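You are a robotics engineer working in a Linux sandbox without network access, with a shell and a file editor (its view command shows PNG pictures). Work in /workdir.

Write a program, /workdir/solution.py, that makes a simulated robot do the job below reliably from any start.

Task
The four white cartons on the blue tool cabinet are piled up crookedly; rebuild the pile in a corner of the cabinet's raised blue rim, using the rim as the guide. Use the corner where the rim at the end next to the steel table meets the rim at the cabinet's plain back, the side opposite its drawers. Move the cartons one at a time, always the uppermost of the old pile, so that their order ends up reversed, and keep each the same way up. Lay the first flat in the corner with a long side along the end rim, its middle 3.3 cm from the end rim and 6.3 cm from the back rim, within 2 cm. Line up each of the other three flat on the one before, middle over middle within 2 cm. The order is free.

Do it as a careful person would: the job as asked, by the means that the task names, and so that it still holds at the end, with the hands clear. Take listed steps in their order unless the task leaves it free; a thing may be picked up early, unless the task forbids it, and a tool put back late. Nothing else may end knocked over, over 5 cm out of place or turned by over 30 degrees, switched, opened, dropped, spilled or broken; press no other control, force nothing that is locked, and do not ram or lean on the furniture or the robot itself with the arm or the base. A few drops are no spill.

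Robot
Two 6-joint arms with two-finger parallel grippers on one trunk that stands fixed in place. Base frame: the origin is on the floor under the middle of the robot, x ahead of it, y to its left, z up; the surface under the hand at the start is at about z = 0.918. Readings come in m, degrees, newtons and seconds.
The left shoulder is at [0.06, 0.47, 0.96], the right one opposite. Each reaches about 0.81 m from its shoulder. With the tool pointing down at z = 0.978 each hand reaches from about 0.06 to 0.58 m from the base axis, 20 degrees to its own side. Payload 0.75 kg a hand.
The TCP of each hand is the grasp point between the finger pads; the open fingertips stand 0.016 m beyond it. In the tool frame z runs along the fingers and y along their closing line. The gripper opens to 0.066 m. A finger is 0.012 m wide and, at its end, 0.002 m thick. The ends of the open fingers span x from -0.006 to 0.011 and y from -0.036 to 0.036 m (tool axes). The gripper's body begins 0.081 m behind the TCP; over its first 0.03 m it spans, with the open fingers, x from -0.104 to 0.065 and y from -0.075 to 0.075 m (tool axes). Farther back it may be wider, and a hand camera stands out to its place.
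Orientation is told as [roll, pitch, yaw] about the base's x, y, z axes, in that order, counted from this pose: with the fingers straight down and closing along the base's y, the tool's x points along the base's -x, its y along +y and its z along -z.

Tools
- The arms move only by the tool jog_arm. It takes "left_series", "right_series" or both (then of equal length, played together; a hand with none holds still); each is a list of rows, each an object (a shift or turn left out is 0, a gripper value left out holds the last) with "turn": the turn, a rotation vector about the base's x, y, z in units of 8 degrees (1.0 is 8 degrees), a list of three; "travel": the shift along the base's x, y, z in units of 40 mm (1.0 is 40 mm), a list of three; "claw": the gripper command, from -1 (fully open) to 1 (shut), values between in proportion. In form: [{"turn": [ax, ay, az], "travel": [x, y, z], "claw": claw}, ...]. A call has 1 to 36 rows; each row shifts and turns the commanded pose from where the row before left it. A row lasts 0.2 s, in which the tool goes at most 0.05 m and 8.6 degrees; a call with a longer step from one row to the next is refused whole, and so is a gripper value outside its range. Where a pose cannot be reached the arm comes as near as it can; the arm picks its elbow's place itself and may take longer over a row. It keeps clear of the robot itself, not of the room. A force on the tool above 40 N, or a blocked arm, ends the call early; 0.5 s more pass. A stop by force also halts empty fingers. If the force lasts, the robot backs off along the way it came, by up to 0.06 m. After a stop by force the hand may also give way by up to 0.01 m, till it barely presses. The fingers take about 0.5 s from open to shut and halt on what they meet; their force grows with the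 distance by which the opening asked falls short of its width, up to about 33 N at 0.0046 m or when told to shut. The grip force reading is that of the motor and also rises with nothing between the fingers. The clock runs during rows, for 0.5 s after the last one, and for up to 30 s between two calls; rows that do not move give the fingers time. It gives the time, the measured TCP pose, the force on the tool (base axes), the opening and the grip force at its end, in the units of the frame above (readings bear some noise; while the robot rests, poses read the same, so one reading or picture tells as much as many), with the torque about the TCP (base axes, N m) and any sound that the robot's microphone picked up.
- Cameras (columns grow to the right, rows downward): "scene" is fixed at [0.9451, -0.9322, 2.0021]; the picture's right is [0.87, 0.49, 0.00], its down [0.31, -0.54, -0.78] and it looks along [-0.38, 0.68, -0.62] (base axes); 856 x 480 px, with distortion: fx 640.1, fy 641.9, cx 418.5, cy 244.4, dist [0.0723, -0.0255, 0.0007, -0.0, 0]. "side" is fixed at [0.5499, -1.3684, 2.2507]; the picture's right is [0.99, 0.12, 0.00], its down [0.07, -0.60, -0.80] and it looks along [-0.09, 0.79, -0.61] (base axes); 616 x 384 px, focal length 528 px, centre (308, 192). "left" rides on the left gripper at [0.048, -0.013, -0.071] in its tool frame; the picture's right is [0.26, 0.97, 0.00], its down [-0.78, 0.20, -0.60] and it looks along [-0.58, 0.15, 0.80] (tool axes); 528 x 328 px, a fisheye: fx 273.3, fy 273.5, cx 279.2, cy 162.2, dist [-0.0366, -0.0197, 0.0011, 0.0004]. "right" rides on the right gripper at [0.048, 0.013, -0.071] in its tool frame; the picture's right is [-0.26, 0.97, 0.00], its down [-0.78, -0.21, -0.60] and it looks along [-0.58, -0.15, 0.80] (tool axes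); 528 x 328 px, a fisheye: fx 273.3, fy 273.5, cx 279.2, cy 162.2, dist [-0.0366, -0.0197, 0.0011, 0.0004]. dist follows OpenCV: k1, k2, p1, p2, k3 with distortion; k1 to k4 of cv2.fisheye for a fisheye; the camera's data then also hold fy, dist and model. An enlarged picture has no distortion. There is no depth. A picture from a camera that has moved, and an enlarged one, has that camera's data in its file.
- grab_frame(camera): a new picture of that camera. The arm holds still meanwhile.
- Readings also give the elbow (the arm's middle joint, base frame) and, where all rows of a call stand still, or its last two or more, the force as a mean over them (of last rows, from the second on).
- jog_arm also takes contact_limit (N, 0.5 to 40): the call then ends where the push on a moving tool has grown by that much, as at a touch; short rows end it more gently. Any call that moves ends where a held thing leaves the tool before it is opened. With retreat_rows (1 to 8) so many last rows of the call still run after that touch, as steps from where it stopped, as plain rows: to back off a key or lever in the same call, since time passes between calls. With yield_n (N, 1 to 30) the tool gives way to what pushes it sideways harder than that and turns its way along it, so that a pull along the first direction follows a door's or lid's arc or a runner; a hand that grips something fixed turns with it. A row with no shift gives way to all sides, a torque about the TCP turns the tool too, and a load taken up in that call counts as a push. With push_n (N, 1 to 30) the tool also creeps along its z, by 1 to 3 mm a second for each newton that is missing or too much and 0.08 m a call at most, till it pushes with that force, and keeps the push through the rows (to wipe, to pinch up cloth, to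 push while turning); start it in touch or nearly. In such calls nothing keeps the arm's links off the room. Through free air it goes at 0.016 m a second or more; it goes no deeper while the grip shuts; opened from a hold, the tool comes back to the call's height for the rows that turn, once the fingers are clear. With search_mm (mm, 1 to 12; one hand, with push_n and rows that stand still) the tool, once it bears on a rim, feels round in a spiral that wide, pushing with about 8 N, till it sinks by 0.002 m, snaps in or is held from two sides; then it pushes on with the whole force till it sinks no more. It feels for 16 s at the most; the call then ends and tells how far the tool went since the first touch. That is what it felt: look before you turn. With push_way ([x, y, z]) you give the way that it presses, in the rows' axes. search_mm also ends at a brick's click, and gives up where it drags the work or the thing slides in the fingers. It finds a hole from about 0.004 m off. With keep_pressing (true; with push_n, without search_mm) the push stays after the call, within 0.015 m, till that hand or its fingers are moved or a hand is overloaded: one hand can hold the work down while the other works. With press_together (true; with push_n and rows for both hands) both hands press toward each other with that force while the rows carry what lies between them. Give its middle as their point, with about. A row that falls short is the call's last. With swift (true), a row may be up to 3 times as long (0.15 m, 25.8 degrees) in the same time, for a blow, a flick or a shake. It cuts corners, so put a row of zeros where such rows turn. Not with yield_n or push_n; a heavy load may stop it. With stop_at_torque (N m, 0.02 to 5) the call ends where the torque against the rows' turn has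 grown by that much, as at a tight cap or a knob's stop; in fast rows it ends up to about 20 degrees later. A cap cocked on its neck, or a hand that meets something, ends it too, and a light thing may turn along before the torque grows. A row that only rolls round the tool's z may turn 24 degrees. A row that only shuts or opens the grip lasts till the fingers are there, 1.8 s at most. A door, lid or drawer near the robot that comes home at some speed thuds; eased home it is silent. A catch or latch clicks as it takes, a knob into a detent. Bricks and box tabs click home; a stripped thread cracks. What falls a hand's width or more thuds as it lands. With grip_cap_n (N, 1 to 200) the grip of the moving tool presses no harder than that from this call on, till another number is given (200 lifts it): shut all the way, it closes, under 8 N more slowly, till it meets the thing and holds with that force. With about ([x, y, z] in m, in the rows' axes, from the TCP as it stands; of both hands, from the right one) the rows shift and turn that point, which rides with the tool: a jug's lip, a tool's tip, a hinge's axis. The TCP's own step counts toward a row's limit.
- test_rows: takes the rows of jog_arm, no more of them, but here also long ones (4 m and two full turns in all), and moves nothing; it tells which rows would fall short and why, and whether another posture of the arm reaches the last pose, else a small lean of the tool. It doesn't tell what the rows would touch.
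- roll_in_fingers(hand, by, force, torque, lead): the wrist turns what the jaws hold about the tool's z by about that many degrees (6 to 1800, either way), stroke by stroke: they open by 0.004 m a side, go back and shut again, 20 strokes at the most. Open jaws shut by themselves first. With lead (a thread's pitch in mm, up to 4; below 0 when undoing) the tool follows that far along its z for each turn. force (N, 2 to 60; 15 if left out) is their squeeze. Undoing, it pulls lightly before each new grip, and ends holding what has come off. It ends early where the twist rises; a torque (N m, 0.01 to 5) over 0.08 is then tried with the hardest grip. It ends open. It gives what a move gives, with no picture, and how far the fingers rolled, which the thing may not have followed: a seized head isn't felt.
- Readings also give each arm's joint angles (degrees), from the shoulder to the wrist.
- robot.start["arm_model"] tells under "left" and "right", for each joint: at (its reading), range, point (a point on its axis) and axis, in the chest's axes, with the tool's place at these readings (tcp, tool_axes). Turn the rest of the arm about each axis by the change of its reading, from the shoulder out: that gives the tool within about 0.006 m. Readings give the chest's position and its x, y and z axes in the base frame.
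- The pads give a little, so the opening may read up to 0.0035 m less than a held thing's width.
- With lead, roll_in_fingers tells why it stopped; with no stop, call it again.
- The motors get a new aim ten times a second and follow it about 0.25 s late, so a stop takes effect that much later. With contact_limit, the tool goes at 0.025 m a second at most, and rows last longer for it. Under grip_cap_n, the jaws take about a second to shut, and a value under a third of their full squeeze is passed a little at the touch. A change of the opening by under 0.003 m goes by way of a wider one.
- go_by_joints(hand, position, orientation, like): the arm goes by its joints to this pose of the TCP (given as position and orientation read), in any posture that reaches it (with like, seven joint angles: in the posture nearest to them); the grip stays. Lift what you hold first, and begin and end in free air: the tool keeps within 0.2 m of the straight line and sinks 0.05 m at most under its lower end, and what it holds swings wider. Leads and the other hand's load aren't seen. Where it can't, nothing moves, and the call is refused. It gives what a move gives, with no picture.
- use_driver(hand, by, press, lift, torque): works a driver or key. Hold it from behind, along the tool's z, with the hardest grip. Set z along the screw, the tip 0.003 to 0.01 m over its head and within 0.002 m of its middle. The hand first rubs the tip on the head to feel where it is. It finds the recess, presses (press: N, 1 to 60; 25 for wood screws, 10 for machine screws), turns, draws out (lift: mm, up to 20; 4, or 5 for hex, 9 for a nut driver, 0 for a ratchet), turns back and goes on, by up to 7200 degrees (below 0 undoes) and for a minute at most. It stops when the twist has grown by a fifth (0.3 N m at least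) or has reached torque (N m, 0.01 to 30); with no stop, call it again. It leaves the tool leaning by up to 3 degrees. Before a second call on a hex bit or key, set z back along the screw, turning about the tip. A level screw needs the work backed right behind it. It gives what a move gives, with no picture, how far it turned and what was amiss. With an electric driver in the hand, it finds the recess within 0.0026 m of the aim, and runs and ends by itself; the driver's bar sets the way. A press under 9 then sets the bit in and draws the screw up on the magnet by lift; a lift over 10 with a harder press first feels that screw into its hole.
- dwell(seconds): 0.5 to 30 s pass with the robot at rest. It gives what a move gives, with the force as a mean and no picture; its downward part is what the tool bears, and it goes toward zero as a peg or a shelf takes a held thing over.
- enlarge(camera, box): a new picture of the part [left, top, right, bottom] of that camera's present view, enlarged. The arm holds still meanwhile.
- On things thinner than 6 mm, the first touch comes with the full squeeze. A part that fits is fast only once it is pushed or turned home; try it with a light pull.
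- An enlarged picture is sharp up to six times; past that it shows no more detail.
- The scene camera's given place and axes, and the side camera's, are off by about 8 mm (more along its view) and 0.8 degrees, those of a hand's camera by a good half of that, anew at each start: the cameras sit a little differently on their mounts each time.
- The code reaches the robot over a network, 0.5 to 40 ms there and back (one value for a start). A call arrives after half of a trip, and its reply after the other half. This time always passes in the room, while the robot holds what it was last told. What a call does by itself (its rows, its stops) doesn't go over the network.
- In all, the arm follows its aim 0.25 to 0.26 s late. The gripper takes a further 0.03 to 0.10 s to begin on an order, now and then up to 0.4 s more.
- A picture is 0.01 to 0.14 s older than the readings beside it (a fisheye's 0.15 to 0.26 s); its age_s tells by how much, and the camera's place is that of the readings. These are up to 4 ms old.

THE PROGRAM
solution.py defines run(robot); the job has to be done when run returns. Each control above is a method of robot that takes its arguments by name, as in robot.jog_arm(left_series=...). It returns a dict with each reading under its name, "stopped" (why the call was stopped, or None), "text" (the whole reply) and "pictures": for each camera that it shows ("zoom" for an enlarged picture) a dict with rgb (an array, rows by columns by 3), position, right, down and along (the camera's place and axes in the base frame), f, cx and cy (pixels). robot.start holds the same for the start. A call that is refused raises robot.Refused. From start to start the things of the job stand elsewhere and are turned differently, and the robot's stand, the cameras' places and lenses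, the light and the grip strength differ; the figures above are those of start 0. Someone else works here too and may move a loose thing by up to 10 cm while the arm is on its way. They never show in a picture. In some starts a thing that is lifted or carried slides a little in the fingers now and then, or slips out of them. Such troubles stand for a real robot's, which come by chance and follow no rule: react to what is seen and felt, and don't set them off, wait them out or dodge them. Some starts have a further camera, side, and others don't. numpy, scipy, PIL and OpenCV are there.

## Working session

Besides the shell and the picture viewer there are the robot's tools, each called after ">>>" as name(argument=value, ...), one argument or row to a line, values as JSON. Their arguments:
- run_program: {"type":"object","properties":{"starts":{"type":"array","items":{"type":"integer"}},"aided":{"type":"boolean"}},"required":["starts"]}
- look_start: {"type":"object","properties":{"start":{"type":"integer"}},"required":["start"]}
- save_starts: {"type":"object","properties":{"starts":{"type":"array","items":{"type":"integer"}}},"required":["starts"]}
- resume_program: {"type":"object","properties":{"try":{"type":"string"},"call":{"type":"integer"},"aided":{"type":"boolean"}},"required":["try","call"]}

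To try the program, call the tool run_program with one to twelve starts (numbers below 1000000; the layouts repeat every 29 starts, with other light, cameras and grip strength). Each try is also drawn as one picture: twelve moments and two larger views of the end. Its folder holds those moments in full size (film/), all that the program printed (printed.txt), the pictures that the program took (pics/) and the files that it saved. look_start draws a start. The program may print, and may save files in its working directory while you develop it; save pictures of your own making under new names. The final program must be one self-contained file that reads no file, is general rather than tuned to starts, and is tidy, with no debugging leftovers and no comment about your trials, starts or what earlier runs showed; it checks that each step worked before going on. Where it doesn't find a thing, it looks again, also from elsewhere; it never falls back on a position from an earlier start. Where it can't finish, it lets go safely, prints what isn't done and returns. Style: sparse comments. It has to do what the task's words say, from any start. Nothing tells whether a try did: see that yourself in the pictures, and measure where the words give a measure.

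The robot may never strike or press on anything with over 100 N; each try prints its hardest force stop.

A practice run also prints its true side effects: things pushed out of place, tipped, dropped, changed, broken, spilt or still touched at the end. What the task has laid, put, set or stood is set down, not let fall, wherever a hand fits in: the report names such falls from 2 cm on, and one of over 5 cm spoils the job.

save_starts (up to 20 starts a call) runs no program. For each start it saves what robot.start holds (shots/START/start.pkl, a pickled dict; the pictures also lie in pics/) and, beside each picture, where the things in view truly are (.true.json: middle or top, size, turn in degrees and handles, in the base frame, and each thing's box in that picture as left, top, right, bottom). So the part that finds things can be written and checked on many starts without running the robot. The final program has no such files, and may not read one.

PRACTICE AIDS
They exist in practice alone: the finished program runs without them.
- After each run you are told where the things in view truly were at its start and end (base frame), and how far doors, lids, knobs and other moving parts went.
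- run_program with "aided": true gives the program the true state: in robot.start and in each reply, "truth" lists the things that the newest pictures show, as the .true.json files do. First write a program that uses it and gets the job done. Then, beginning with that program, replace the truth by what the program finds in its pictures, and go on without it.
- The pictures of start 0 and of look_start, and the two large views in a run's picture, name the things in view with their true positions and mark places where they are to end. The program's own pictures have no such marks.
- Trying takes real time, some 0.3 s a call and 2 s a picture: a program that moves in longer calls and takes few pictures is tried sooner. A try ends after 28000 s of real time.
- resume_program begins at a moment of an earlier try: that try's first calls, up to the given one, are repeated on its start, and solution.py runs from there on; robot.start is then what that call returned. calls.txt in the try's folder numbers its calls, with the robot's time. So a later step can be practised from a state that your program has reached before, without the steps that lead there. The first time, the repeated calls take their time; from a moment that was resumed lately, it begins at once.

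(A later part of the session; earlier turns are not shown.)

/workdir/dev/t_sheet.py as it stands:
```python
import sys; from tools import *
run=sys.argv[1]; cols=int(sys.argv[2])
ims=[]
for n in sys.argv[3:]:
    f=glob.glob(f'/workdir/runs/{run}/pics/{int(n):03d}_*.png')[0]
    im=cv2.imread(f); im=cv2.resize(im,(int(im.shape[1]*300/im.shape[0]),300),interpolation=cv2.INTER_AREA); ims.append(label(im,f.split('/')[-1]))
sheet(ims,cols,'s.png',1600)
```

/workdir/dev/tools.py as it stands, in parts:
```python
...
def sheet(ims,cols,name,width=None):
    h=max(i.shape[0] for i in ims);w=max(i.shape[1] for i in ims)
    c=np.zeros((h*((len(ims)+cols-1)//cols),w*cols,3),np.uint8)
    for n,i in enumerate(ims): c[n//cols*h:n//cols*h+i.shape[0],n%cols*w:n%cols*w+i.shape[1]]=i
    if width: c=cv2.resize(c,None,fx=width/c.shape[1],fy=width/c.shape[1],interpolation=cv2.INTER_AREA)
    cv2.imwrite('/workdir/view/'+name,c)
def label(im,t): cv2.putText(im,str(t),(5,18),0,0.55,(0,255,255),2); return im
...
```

View /workdir/view/s.png

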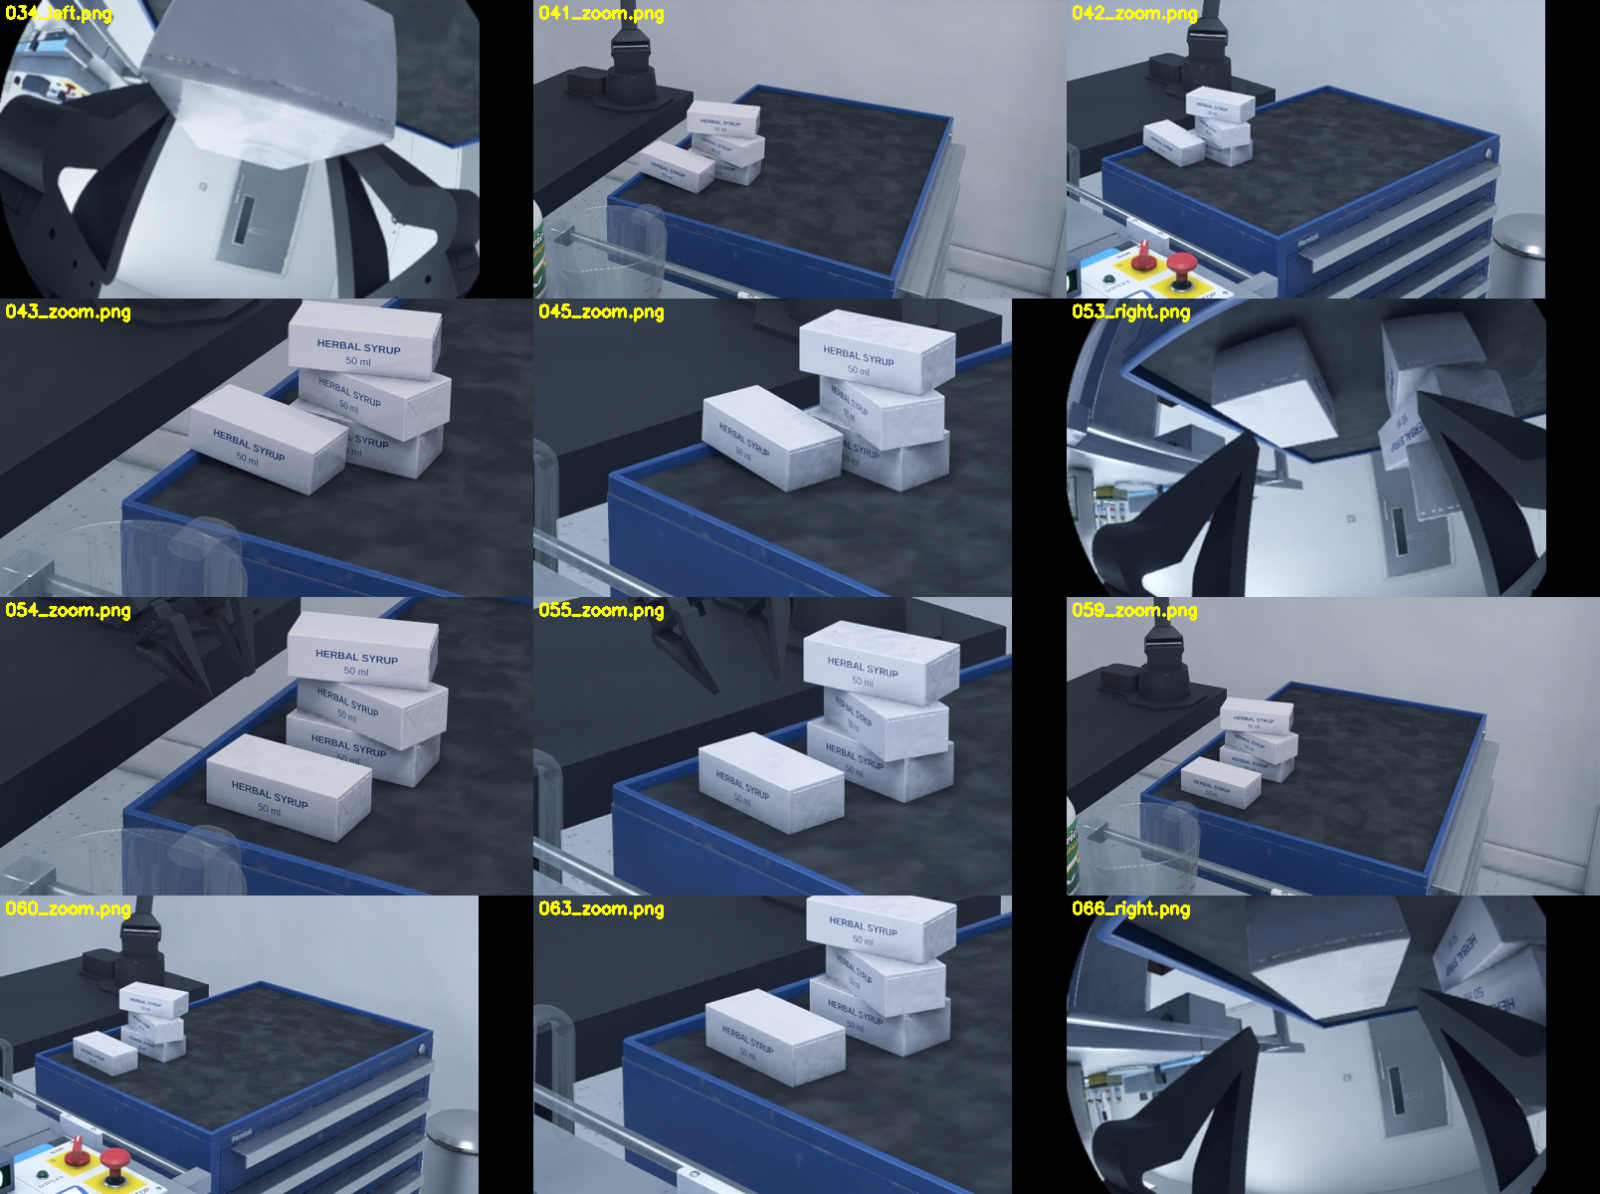

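```bash
cd /workdir; ./py dev/t_sheet.py 015_start118 3 237 241 253 257 261 273 278 284 287 290 300 305 310 323 328 337 344 349 
```

```text
(no output)
```

View /workdir/view/s.png

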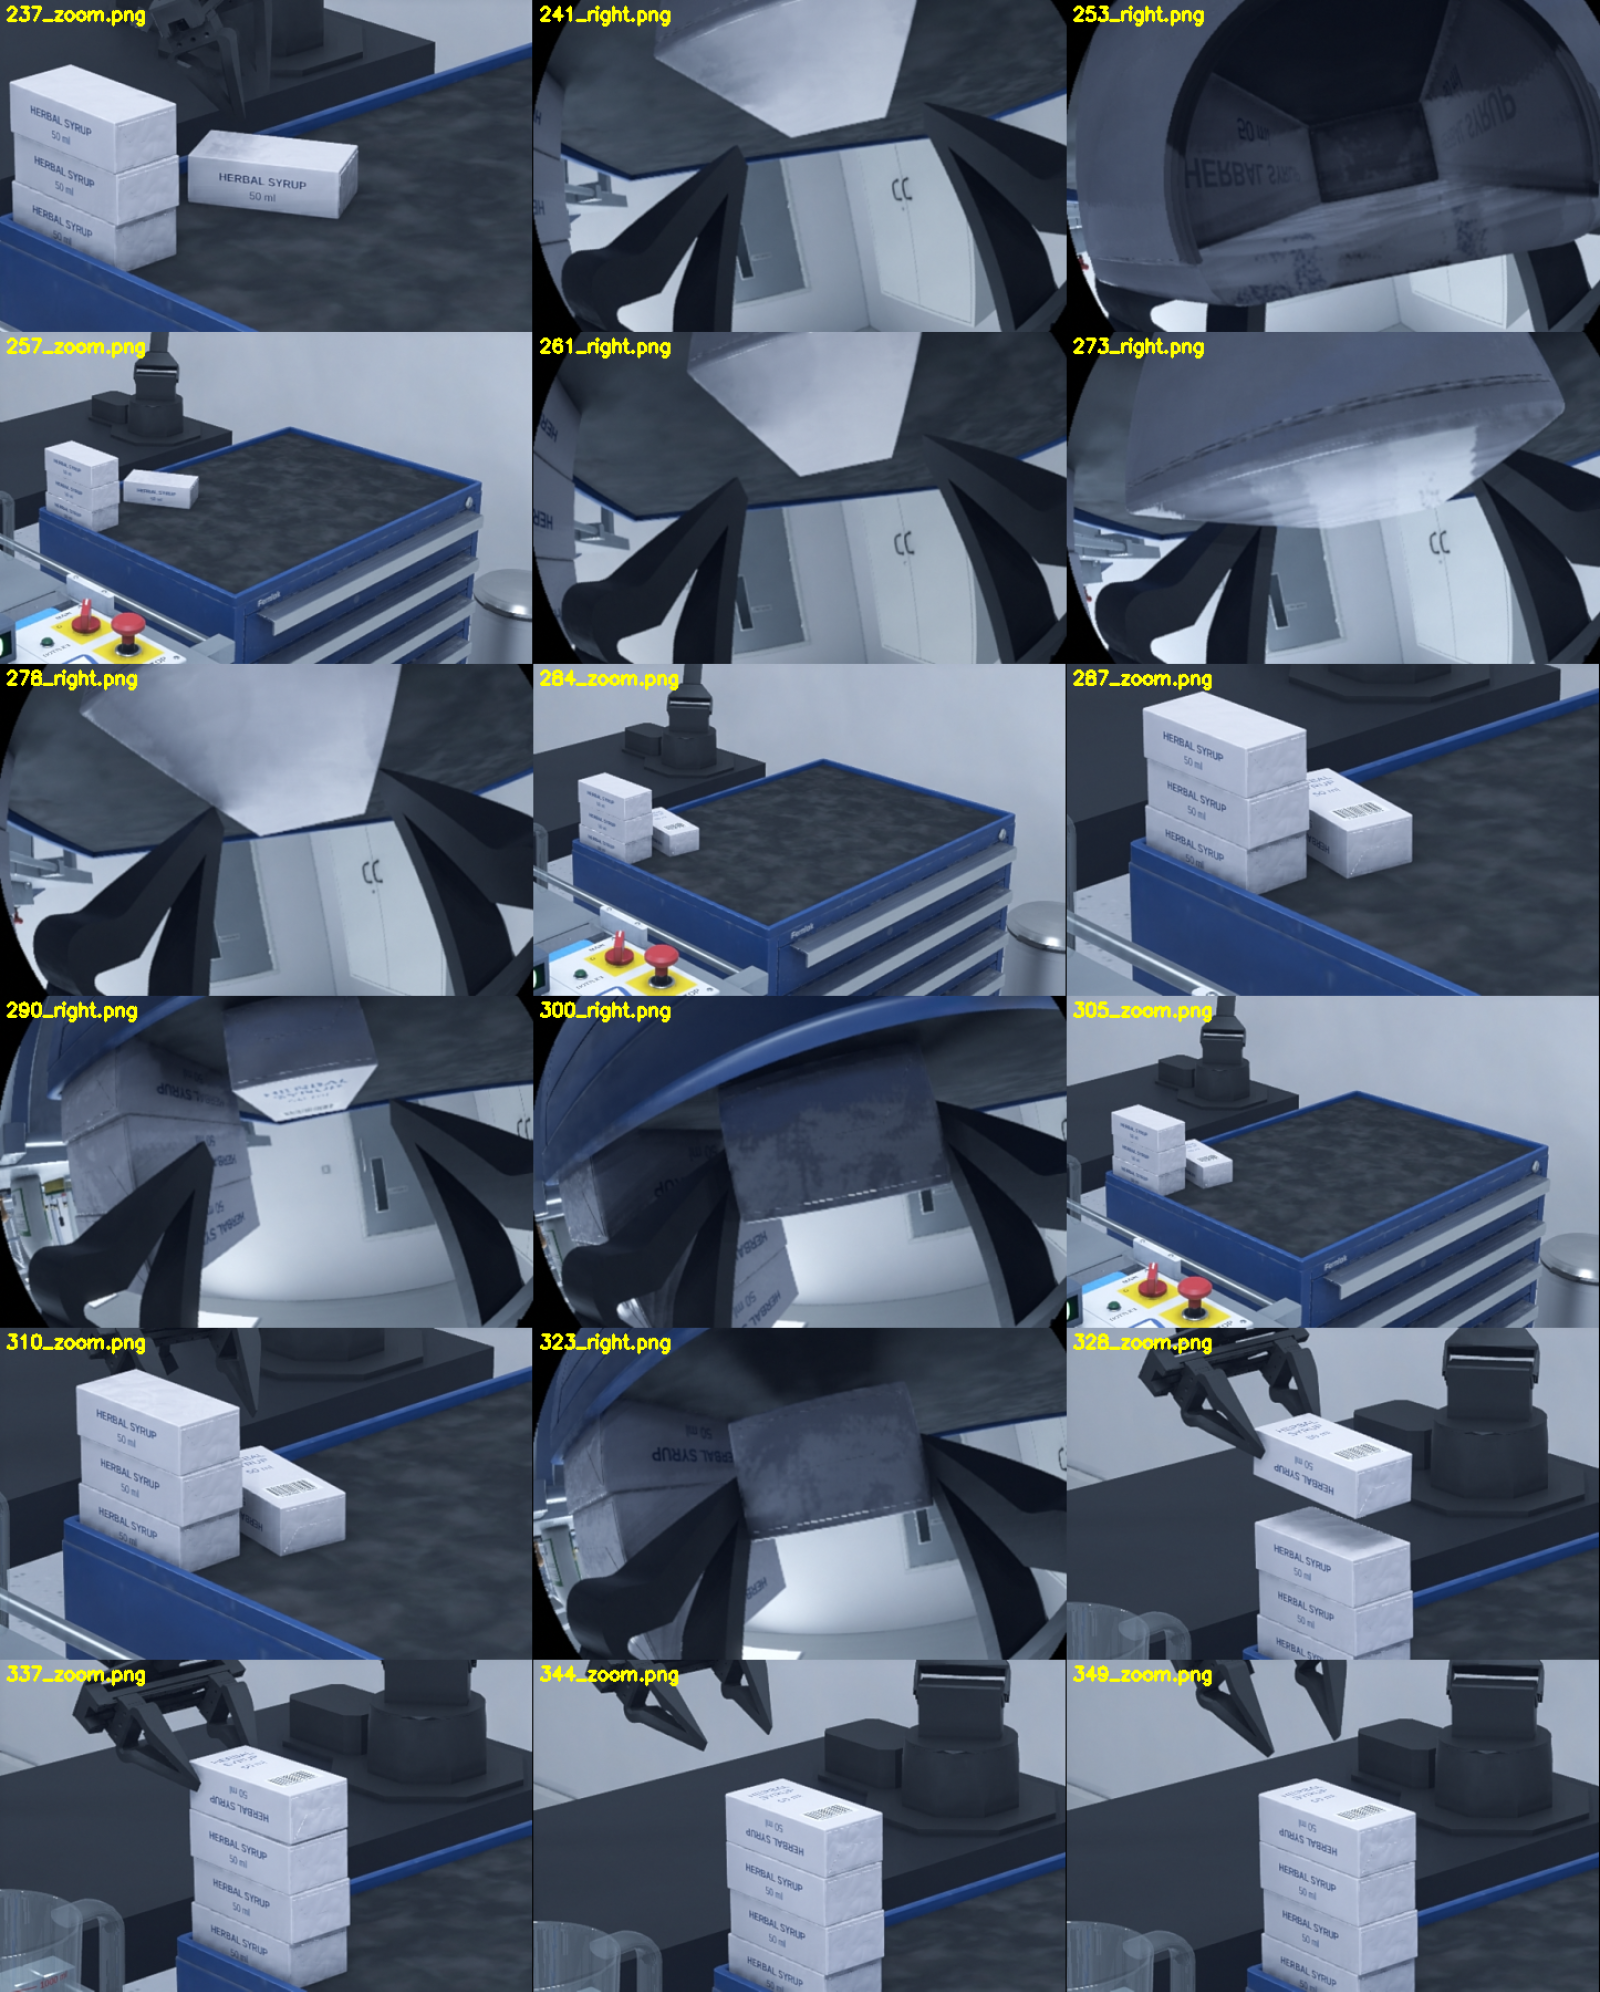

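```bash
cd /workdir; cat > solution.py <<'E'
def run(robot):
    robot.dwell(seconds=1.0)
E
./py dev/t_sheet.py 015_start118 3 361 366 368 372 379 381 387 389 398 403 409 418 424
```

```text
(no output)
```

>>> resume_program(
  try="015_start118",
  call=33,
)

```text
start 118: the program ran to its end; ended at 57 s after 1 calls; force stops 0; side effects: carton was dropped, not set down; picture: runs/016_start118/film.png
truly, at the start (base frame, m): white carton middle [0.498, 0.09, 1.03], turned -95.0 degrees; tool cabinet top top [0.6, 0.23, 0.89], turned 90.0 degrees; white carton middle [0.488, 0.095, 0.99], turned -74.0 degrees; white carton middle [0.499, 0.09, 0.95], turned -108.0 degrees; white carton middle [0.493, 0.09, 0.91], turned -90.0 degrees; spray cleaner trigger middle [0.44, -0.457, 1.143], turned to -0.0 degrees (shut 0.0, open 20.0); spray cleaner middle [0.44, -0.42, 1.053], turned 90.0 degrees; ink pad middle [0.435, -0.65, 0.926], turned 90.0 degrees; drain jug middle [0.59, -0.41, 0.99], turned 90.0 degrees; sponge middle [0.595, -0.575, 0.934]; rubber stamp middle [0.44, -0.78, 0.957], turned 90.0 degrees
truly, at the end (base frame, m): white carton middle [0.433, 0.023, 0.915], turned -94.0 degrees; tool cabinet top top [0.6, 0.23, 0.89], turned 90.0 degrees; white carton middle [0.488, 0.097, 0.99], turned -76.0 degrees; white carton middle [0.499, 0.09, 0.95], turned -108.0 degrees; white carton middle [0.493, 0.09, 0.91], turned -90.0 degrees; spray cleaner trigger middle [0.44, -0.457, 1.143], turned to -0.0 degrees (shut 0.0, open 20.0); spray cleaner middle [0.44, -0.42, 1.053], turned 90.0 degrees
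truly, parts that move: spray cleaner trigger turns from 0 (shut) to 20 (open) degrees: -0 at the start, -0 to -0 on the way, -0 at the end; top tool cabinet drawer slides from 0 (shut) to 375 (open) mm: 0 at the start, 0 to 0 on the way, 0 at the end; second tool cabinet drawer slides from 0 (shut) to 375 (open) mm: 0 at the start, 0 to 0 on the way, 0 at the end
```

View /workdir/view/s.png

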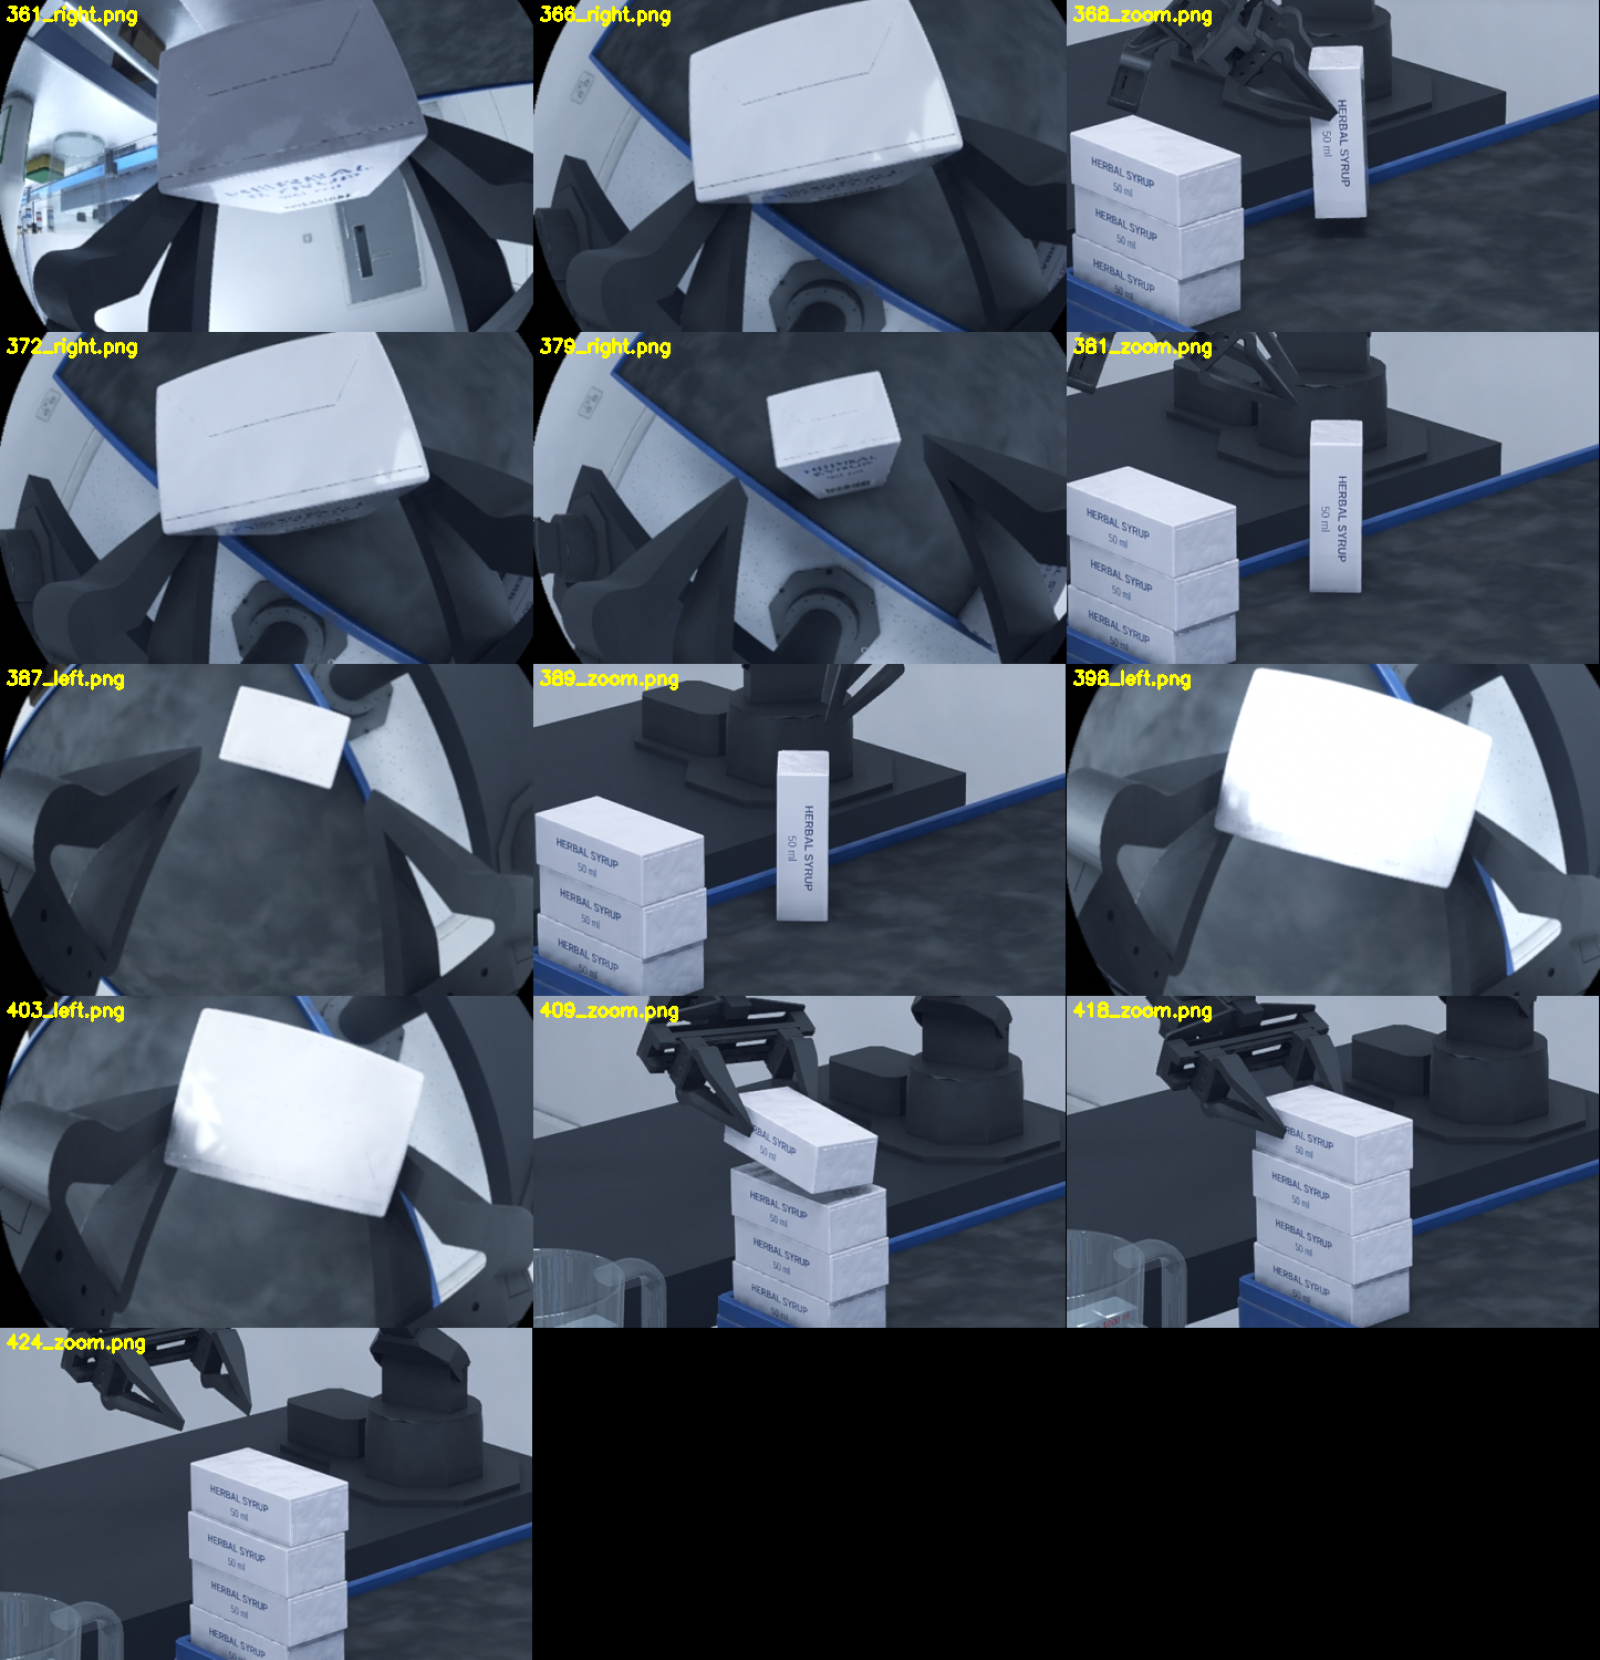

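```bash
cd /workdir; for s in 120 121 125 129; do echo $s; awk '{if(p=="enlarge" && $2-t>8) printf "%s:%s ", $1,$2; p=$4; t=$2}' runs/015_start$s/calls.txt; echo; done; for r in 008_start2 010_start26 010_start4 010_start6 011_start2 011_start24 011_start26 011_start6 012_start38 013_start68 013_start80 013_start81; do echo == $r; grep -A12 "held thing left" runs/$r/dbg.txt | grep -m1 -A5 search | cut -c1-90; done 2>&1 | head -90
```

```text
120
306:423.8 308:433.2 
121
34:76.2 36:84.4 
125
35:81.3 37:89.5 75:151.4 
129
77:130.7 79:141.2 88:178.6 
== 008_start2
== 010_start26
== 010_start4
== 010_start6
== 011_start2
[100 145.0] search 80.8s 0/0 0/0 0/0 0/0 0/0 | 0/0 0/0 0/0 0/0 0/0  vs truth -0.2 -0.3 0.0
[100 145.0]   cab 0.599 0.243 0.890 -0.3
[100 145.0]    0.439 -0.054 0.910 178.5 U  vs truth -2.0 2.4 0.0 yaw -1.1 tilt 0.0/0
[100 145.0]    0.439 -0.055 0.950 -2.1 U  vs truth -0.3 -0.2 -0.0 yaw -0.8 tilt 0.0/0
== 011_start24
[ 30  43.8] search FAIL 81.5s 0/0 0/0 0/0  vs truth 1.5 0.4 -0.0 yaw -0.2 tilt 0.0/0
[ 30  43.8]   cab 0.498 0.232 0.890 0.4
[ 30  43.8]    0.497 0.179 1.058 -4.4 U LOST vs truth 5.0 1.2 27.7 yaw -0.8 tilt 0.3/0
[ 30  43.8]    0.484 0.183 0.990 16.1 U LOST vs truth 1.0 0.6 -0.0 yaw -0.3 tilt 0.0/0
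== 011_start26
[ 76 119.9] search 66.6s 0/0 0/0 0/0 0/0 0/0 | 0/0 0/0 0/0 0/0 0/0  vs truth -0.2 2.0 0.0 
[ 76 119.9]   cab 0.500 0.137 0.890 0.2
[ 76 119.9]    0.344 -0.162 0.910 -179.5 U  vs truth 0.2 -0.3 -0.0 yaw 0.3 tilt 0.0/0
[ 76 119.9]    0.490 -0.015 0.951 133.7 E  vs truth -0.2 0.2 -0.0 yaw -33.5 tilt 0.0/90
== 011_start6
[142 209.2] search 71.2s 0/0 0/0 0/0 0/0 0/0 | 0/0 0/0 0/0 0/0 0/0  vs truth -4.4 11.2 -9.
[142 209.2]   cab 0.547 0.230 0.890 -0.0
[142 209.2]    0.389 -0.069 0.910 0.9 U  vs truth -1.3 2.8 -0.0 yaw -0.1 tilt 0.0/0
[142 209.2]    0.391 -0.068 0.950 0.4 U  vs truth 1.0 -0.9 -0.0 yaw 0.4 tilt 0.0/0
== 012_start38
[ 30  48.0] search 39.2s   vs truth -0.5 1.5 0.0 yaw 0.4 tilt 0.0/0
[ 30  48.0]   cab 0.549 0.230 0.890 0.2
[ 30  48.0]    0.542 0.059 1.030 176.1 U  vs truth -0.1 -0.2 -0.0 yaw -0.1 tilt 0.0/0
== 013_start68
[191 240.5] search 13.1s   vs truth -0.6 -0.6 -0.0 yaw 0.3 tilt 0.0/0
[191 240.5]   cab 0.494 0.176 0.890 0.3
[191 240.5]    0.339 -0.122 0.910 2.3 U  vs truth -0.5 -1.0 0.0 yaw 1.0 tilt 0.0/0
--
[209 278.2] !! jog_arm stopped in row 14 (right hand): the held thing left the tool; the c
[209 278.2] TROUBLE the right arm was stopped in row 14 (right hand): the held thing left 
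== 013_start80
[149 175.1] search 27.3s   vs truth -4.7 8.1 -5.0 yaw 0.2 tilt 0.7/0
[149 175.1]   cab 0.498 0.279 0.890 -0.0
[149 175.1]    0.341 -0.022 0.910 -178.6 U  vs truth -2.1 0.8 -0.0 yaw 0.5 tilt 0.0/0
== 013_start81
[ 34  48.5] search 27.8s   vs truth -1.1 1.8 0.0 yaw 0.4 tilt 0.0/0
[ 34  48.5]   cab 0.554 0.281 0.890 0.3
[ 34  48.5]    0.477 0.042 0.909 -3.6 U  vs truth -1.9 1.9 -1.5 yaw 0.1 tilt 0.4/0
```

>>> resume_program(
  try="015_start118",
  call=94,
)

```text
start 118: the program ran to its end; ended at 195 s after 1 calls; force stops 0; side effects: none; picture: runs/017_start118/film.png
truly, at the start (base frame, m): white carton middle [0.498, 0.09, 1.03], turned -95.0 degrees; tool cabinet top top [0.6, 0.23, 0.89], turned 90.0 degrees; white carton middle [0.488, 0.095, 0.99], turned -74.0 degrees; white carton middle [0.499, 0.09, 0.95], turned -108.0 degrees; white carton middle [0.493, 0.09, 0.91], turned -90.0 degrees; spray cleaner trigger middle [0.44, -0.457, 1.143], turned to -0.0 degrees (shut 0.0, open 20.0); spray cleaner middle [0.44, -0.42, 1.053], turned 90.0 degrees; ink pad middle [0.435, -0.65, 0.926], turned 90.0 degrees; drain jug middle [0.59, -0.41, 0.99], turned 90.0 degrees; sponge middle [0.595, -0.575, 0.934]; rubber stamp middle [0.44, -0.78, 0.957], turned 90.0 degrees
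truly, at the end (base frame, m): white carton middle [0.439, -0.069, 0.91], turned -90.0 degrees; tool cabinet top top [0.6, 0.23, 0.89], turned 90.0 degrees; white carton middle [0.488, 0.097, 0.99], turned -76.0 degrees; white carton middle [0.499, 0.09, 0.95], turned -108.0 degrees; white carton middle [0.493, 0.09, 0.91], turned -90.0 degrees; spray cleaner trigger middle [0.44, -0.457, 1.143], turned to -0.0 degrees (shut 0.0, open 20.0); spray cleaner middle [0.44, -0.42, 1.053], turned 90.0 degrees
truly, parts that move: spray cleaner trigger turns from 0 (shut) to 20 (open) degrees: -0 at the start, -0 to -0 on the way, -0 at the end; top tool cabinet drawer slides from 0 (shut) to 375 (open) mm: 0 at the start, 0 to 0 on the way, 0 at the end; second tool cabinet drawer slides from 0 (shut) to 375 (open) mm: 0 at the start, 0 to 0 on the way, 0 at the end
```

>>> resume_program(
  try="015_start118",
  call=247,
)

```text
start 118: the program ran to its end; ended at 383 s after 1 calls; force stops 0; side effects: carton tipped; carton is still touched; picture: runs/018_start118/film.png
truly, at the start (base frame, m): white carton middle [0.498, 0.09, 1.03], turned -95.0 degrees; tool cabinet top top [0.6, 0.23, 0.89], turned 90.0 degrees; white carton middle [0.488, 0.095, 0.99], turned -74.0 degrees; white carton middle [0.499, 0.09, 0.95], turned -108.0 degrees; white carton middle [0.493, 0.09, 0.91], turned -90.0 degrees; spray cleaner trigger middle [0.44, -0.457, 1.143], turned to -0.0 degrees (shut 0.0, open 20.0); spray cleaner middle [0.44, -0.42, 1.053], turned 90.0 degrees; ink pad middle [0.435, -0.65, 0.926], turned 90.0 degrees; drain jug middle [0.59, -0.41, 0.99], turned 90.0 degrees; sponge middle [0.595, -0.575, 0.934]; rubber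 stamp middle [0.44, -0.78, 0.957], turned 90.0 degrees
truly, at the end (base frame, m): white carton middle [0.441, -0.067, 0.91], turned -91.0 degrees; tool cabinet top top [0.6, 0.23, 0.89], turned 90.0 degrees; white carton middle [0.443, -0.065, 0.95], turned -94.0 degrees; white carton middle [0.456, 0.087, 0.941], turned -121.0 degrees; white carton middle [0.498, 0.167, 0.91], turned -88.0 degrees; top tool cabinet drawer middle [0.696, 0.23, 0.808], slid to 0.0 (shut 0.0, open 0.375); second tool cabinet drawer middle [0.696, 0.23, 0.722], slid to 0.0 (shut 0.0, open 0.375); third tool cabinet drawer middle [0.696, 0.23, 0.637], slid to 0.0 (shut 0.0, open 0.375)
truly, parts that move: spray cleaner trigger turns from 0 (shut) to 20 (open) degrees: -0 at the start, -0 to -0 on the way, -0 at the end; top tool cabinet drawer slides from 0 (shut) to 375 (open) mm: 0 at the start, 0 to 0 on the way, 0 at the end; second tool cabinet drawer slides from 0 (shut) to 375 (open) mm: 0 at the start, 0 to 0 on the way, 0 at the end; third tool cabinet drawer slides from 0 (shut) to 375 (open) mm: 0 at the start, 0 to 0 on the way, 0 at the end; fourth tool cabinet drawer slides from 0 (shut) to 375 (open) mm: 0 at the start, 0 to 0 on the way, 0 at the end
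```

>>> resume_program(
  try="015_start118",
  call=309,
)

```text
start 118: the program ran to its end; ended at 494 s after 1 calls; force stops 0; side effects: carton tipped; carton was dropped, not set down; picture: runs/019_start118/film.png
truly, at the start (base frame, m): white carton middle [0.498, 0.09, 1.03], turned -95.0 degrees; tool cabinet top top [0.6, 0.23, 0.89], turned 90.0 degrees; white carton middle [0.488, 0.095, 0.99], turned -74.0 degrees; white carton middle [0.499, 0.09, 0.95], turned -108.0 degrees; white carton middle [0.493, 0.09, 0.91], turned -90.0 degrees; spray cleaner trigger middle [0.44, -0.457, 1.143], turned to -0.0 degrees (shut 0.0, open 20.0); spray cleaner middle [0.44, -0.42, 1.053], turned 90.0 degrees; ink pad middle [0.435, -0.65, 0.926], turned 90.0 degrees; drain jug middle [0.59, -0.41, 0.99], turned 90.0 degrees; sponge middle [0.595, -0.575, 0.934]; rubber stamp middle [0.44, -0.78, 0.957], turned 90.0 degrees
truly, at the end (base frame, m): white carton middle [0.457, -0.07, 0.91], turned -92.0 degrees; tool cabinet top top [0.6, 0.23, 0.89], turned 90.0 degrees; white carton middle [0.477, -0.072, 0.95], turned -99.0 degrees; white carton middle [0.493, -0.068, 1.0], turned -168.0 degrees; white carton middle [0.498, 0.167, 0.91], turned -88.0 degrees; spray cleaner middle [0.44, -0.42, 1.053], turned 90.0 degrees; spray cleaner trigger middle [0.44, -0.457, 1.143], turned to -0.0 degrees (shut 0.0, open 20.0); drain jug middle [0.59, -0.41, 0.99], turned 90.0 degrees
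truly, parts that move: spray cleaner trigger turns from 0 (shut) to 20 (open) degrees: -0 at the start, -0 to -0 on the way, -0 at the end; top tool cabinet drawer slides from 0 (shut) to 375 (open) mm: 0 at the start, 0 to 0 on the way, 0 at the end; second tool cabinet drawer slides from 0 (shut) to 375 (open) mm: 0 at the start, 0 to 0 on the way, 0 at the end; third tool cabinet drawer slides from 0 (shut) to 375 (open) mm: 0 at the start, 0 to 0 on the way, 0 at the end
```

```bash
cd /workdir; ./build; ./py dev/t_sheet.py 015_start118 3 89 99 109 137 146 153 179 188 195 202 221 225
```

```text
1696 solution.py
```

View /workdir/view/s.png

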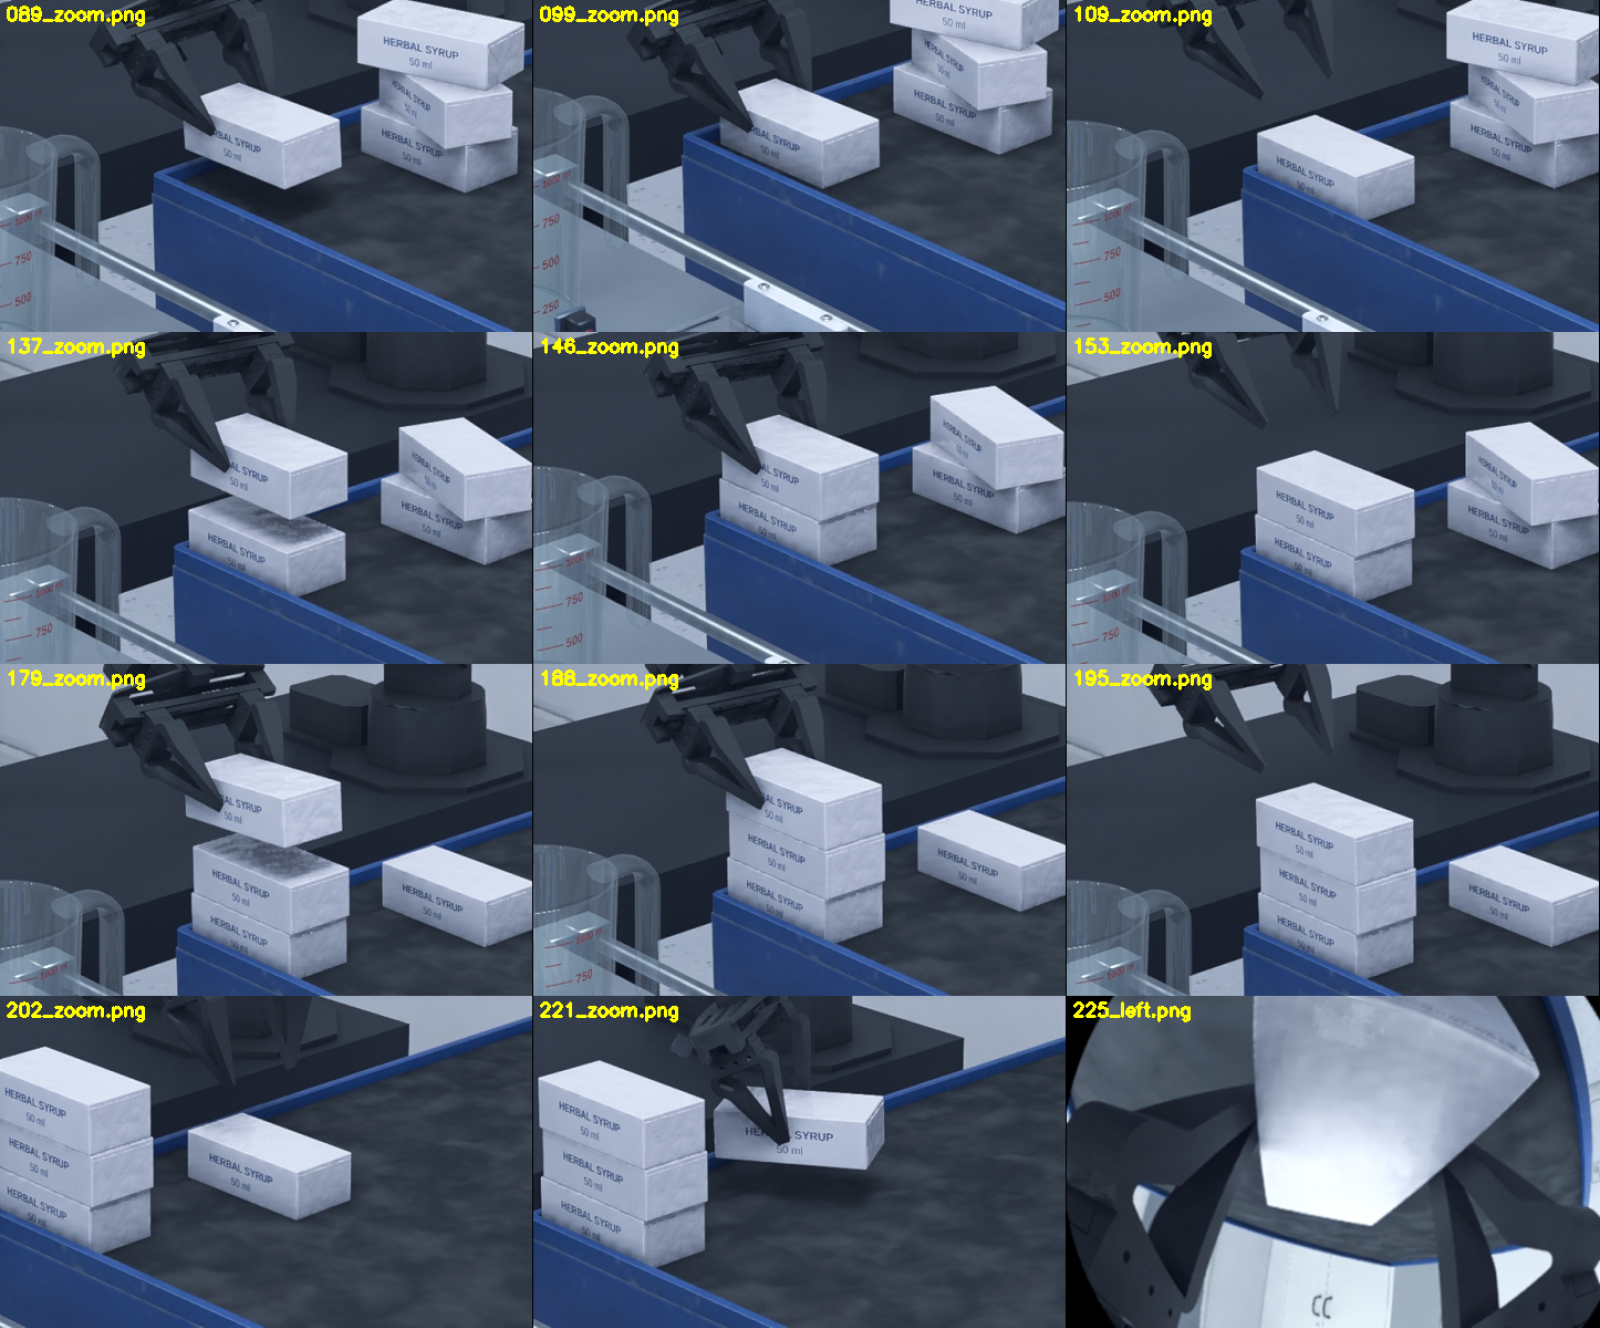

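```bash
cd /workdir; cat > dev/t_land.py <<'E'
import sys,re; from tools import *
import os
# first wide close-up after each search (two enlarges that follow a jog and precede a long think)
ims=[]
for run,calls in (('015_start120',[304]),('015_start121',[32]),('015_start125',[33,73]),('015_start129',[75,86])):
    lines=[l.split() for l in open(f'runs/{run}/calls.txt')]
    pics=sorted(glob.glob(f'runs/{run}/pics/*.png'))[4:]
    pc=[int(l[0]) for l in lines if l[3] in('enlarge','grab_frame')]
    assert len(pc)==len(pics),(len(pc),len(pics))
    for c in calls:
        i=next(i for i,x in enumerate(pc) if x>=c)
        for f in (pics[i-1],pics[i],pics[i+1]):
            im=cv2.imread(f); im=cv2.resize(im,(int(im.shape[1]*300/im.shape[0]),300),interpolation=cv2.INTER_AREA); ims.append(label(im,run[-3:]+' '+f.split('/')[-1]))
sheet(ims,3,'s.png',1400)
E
./py dev/t_land.py
```

```text
(no output)
```

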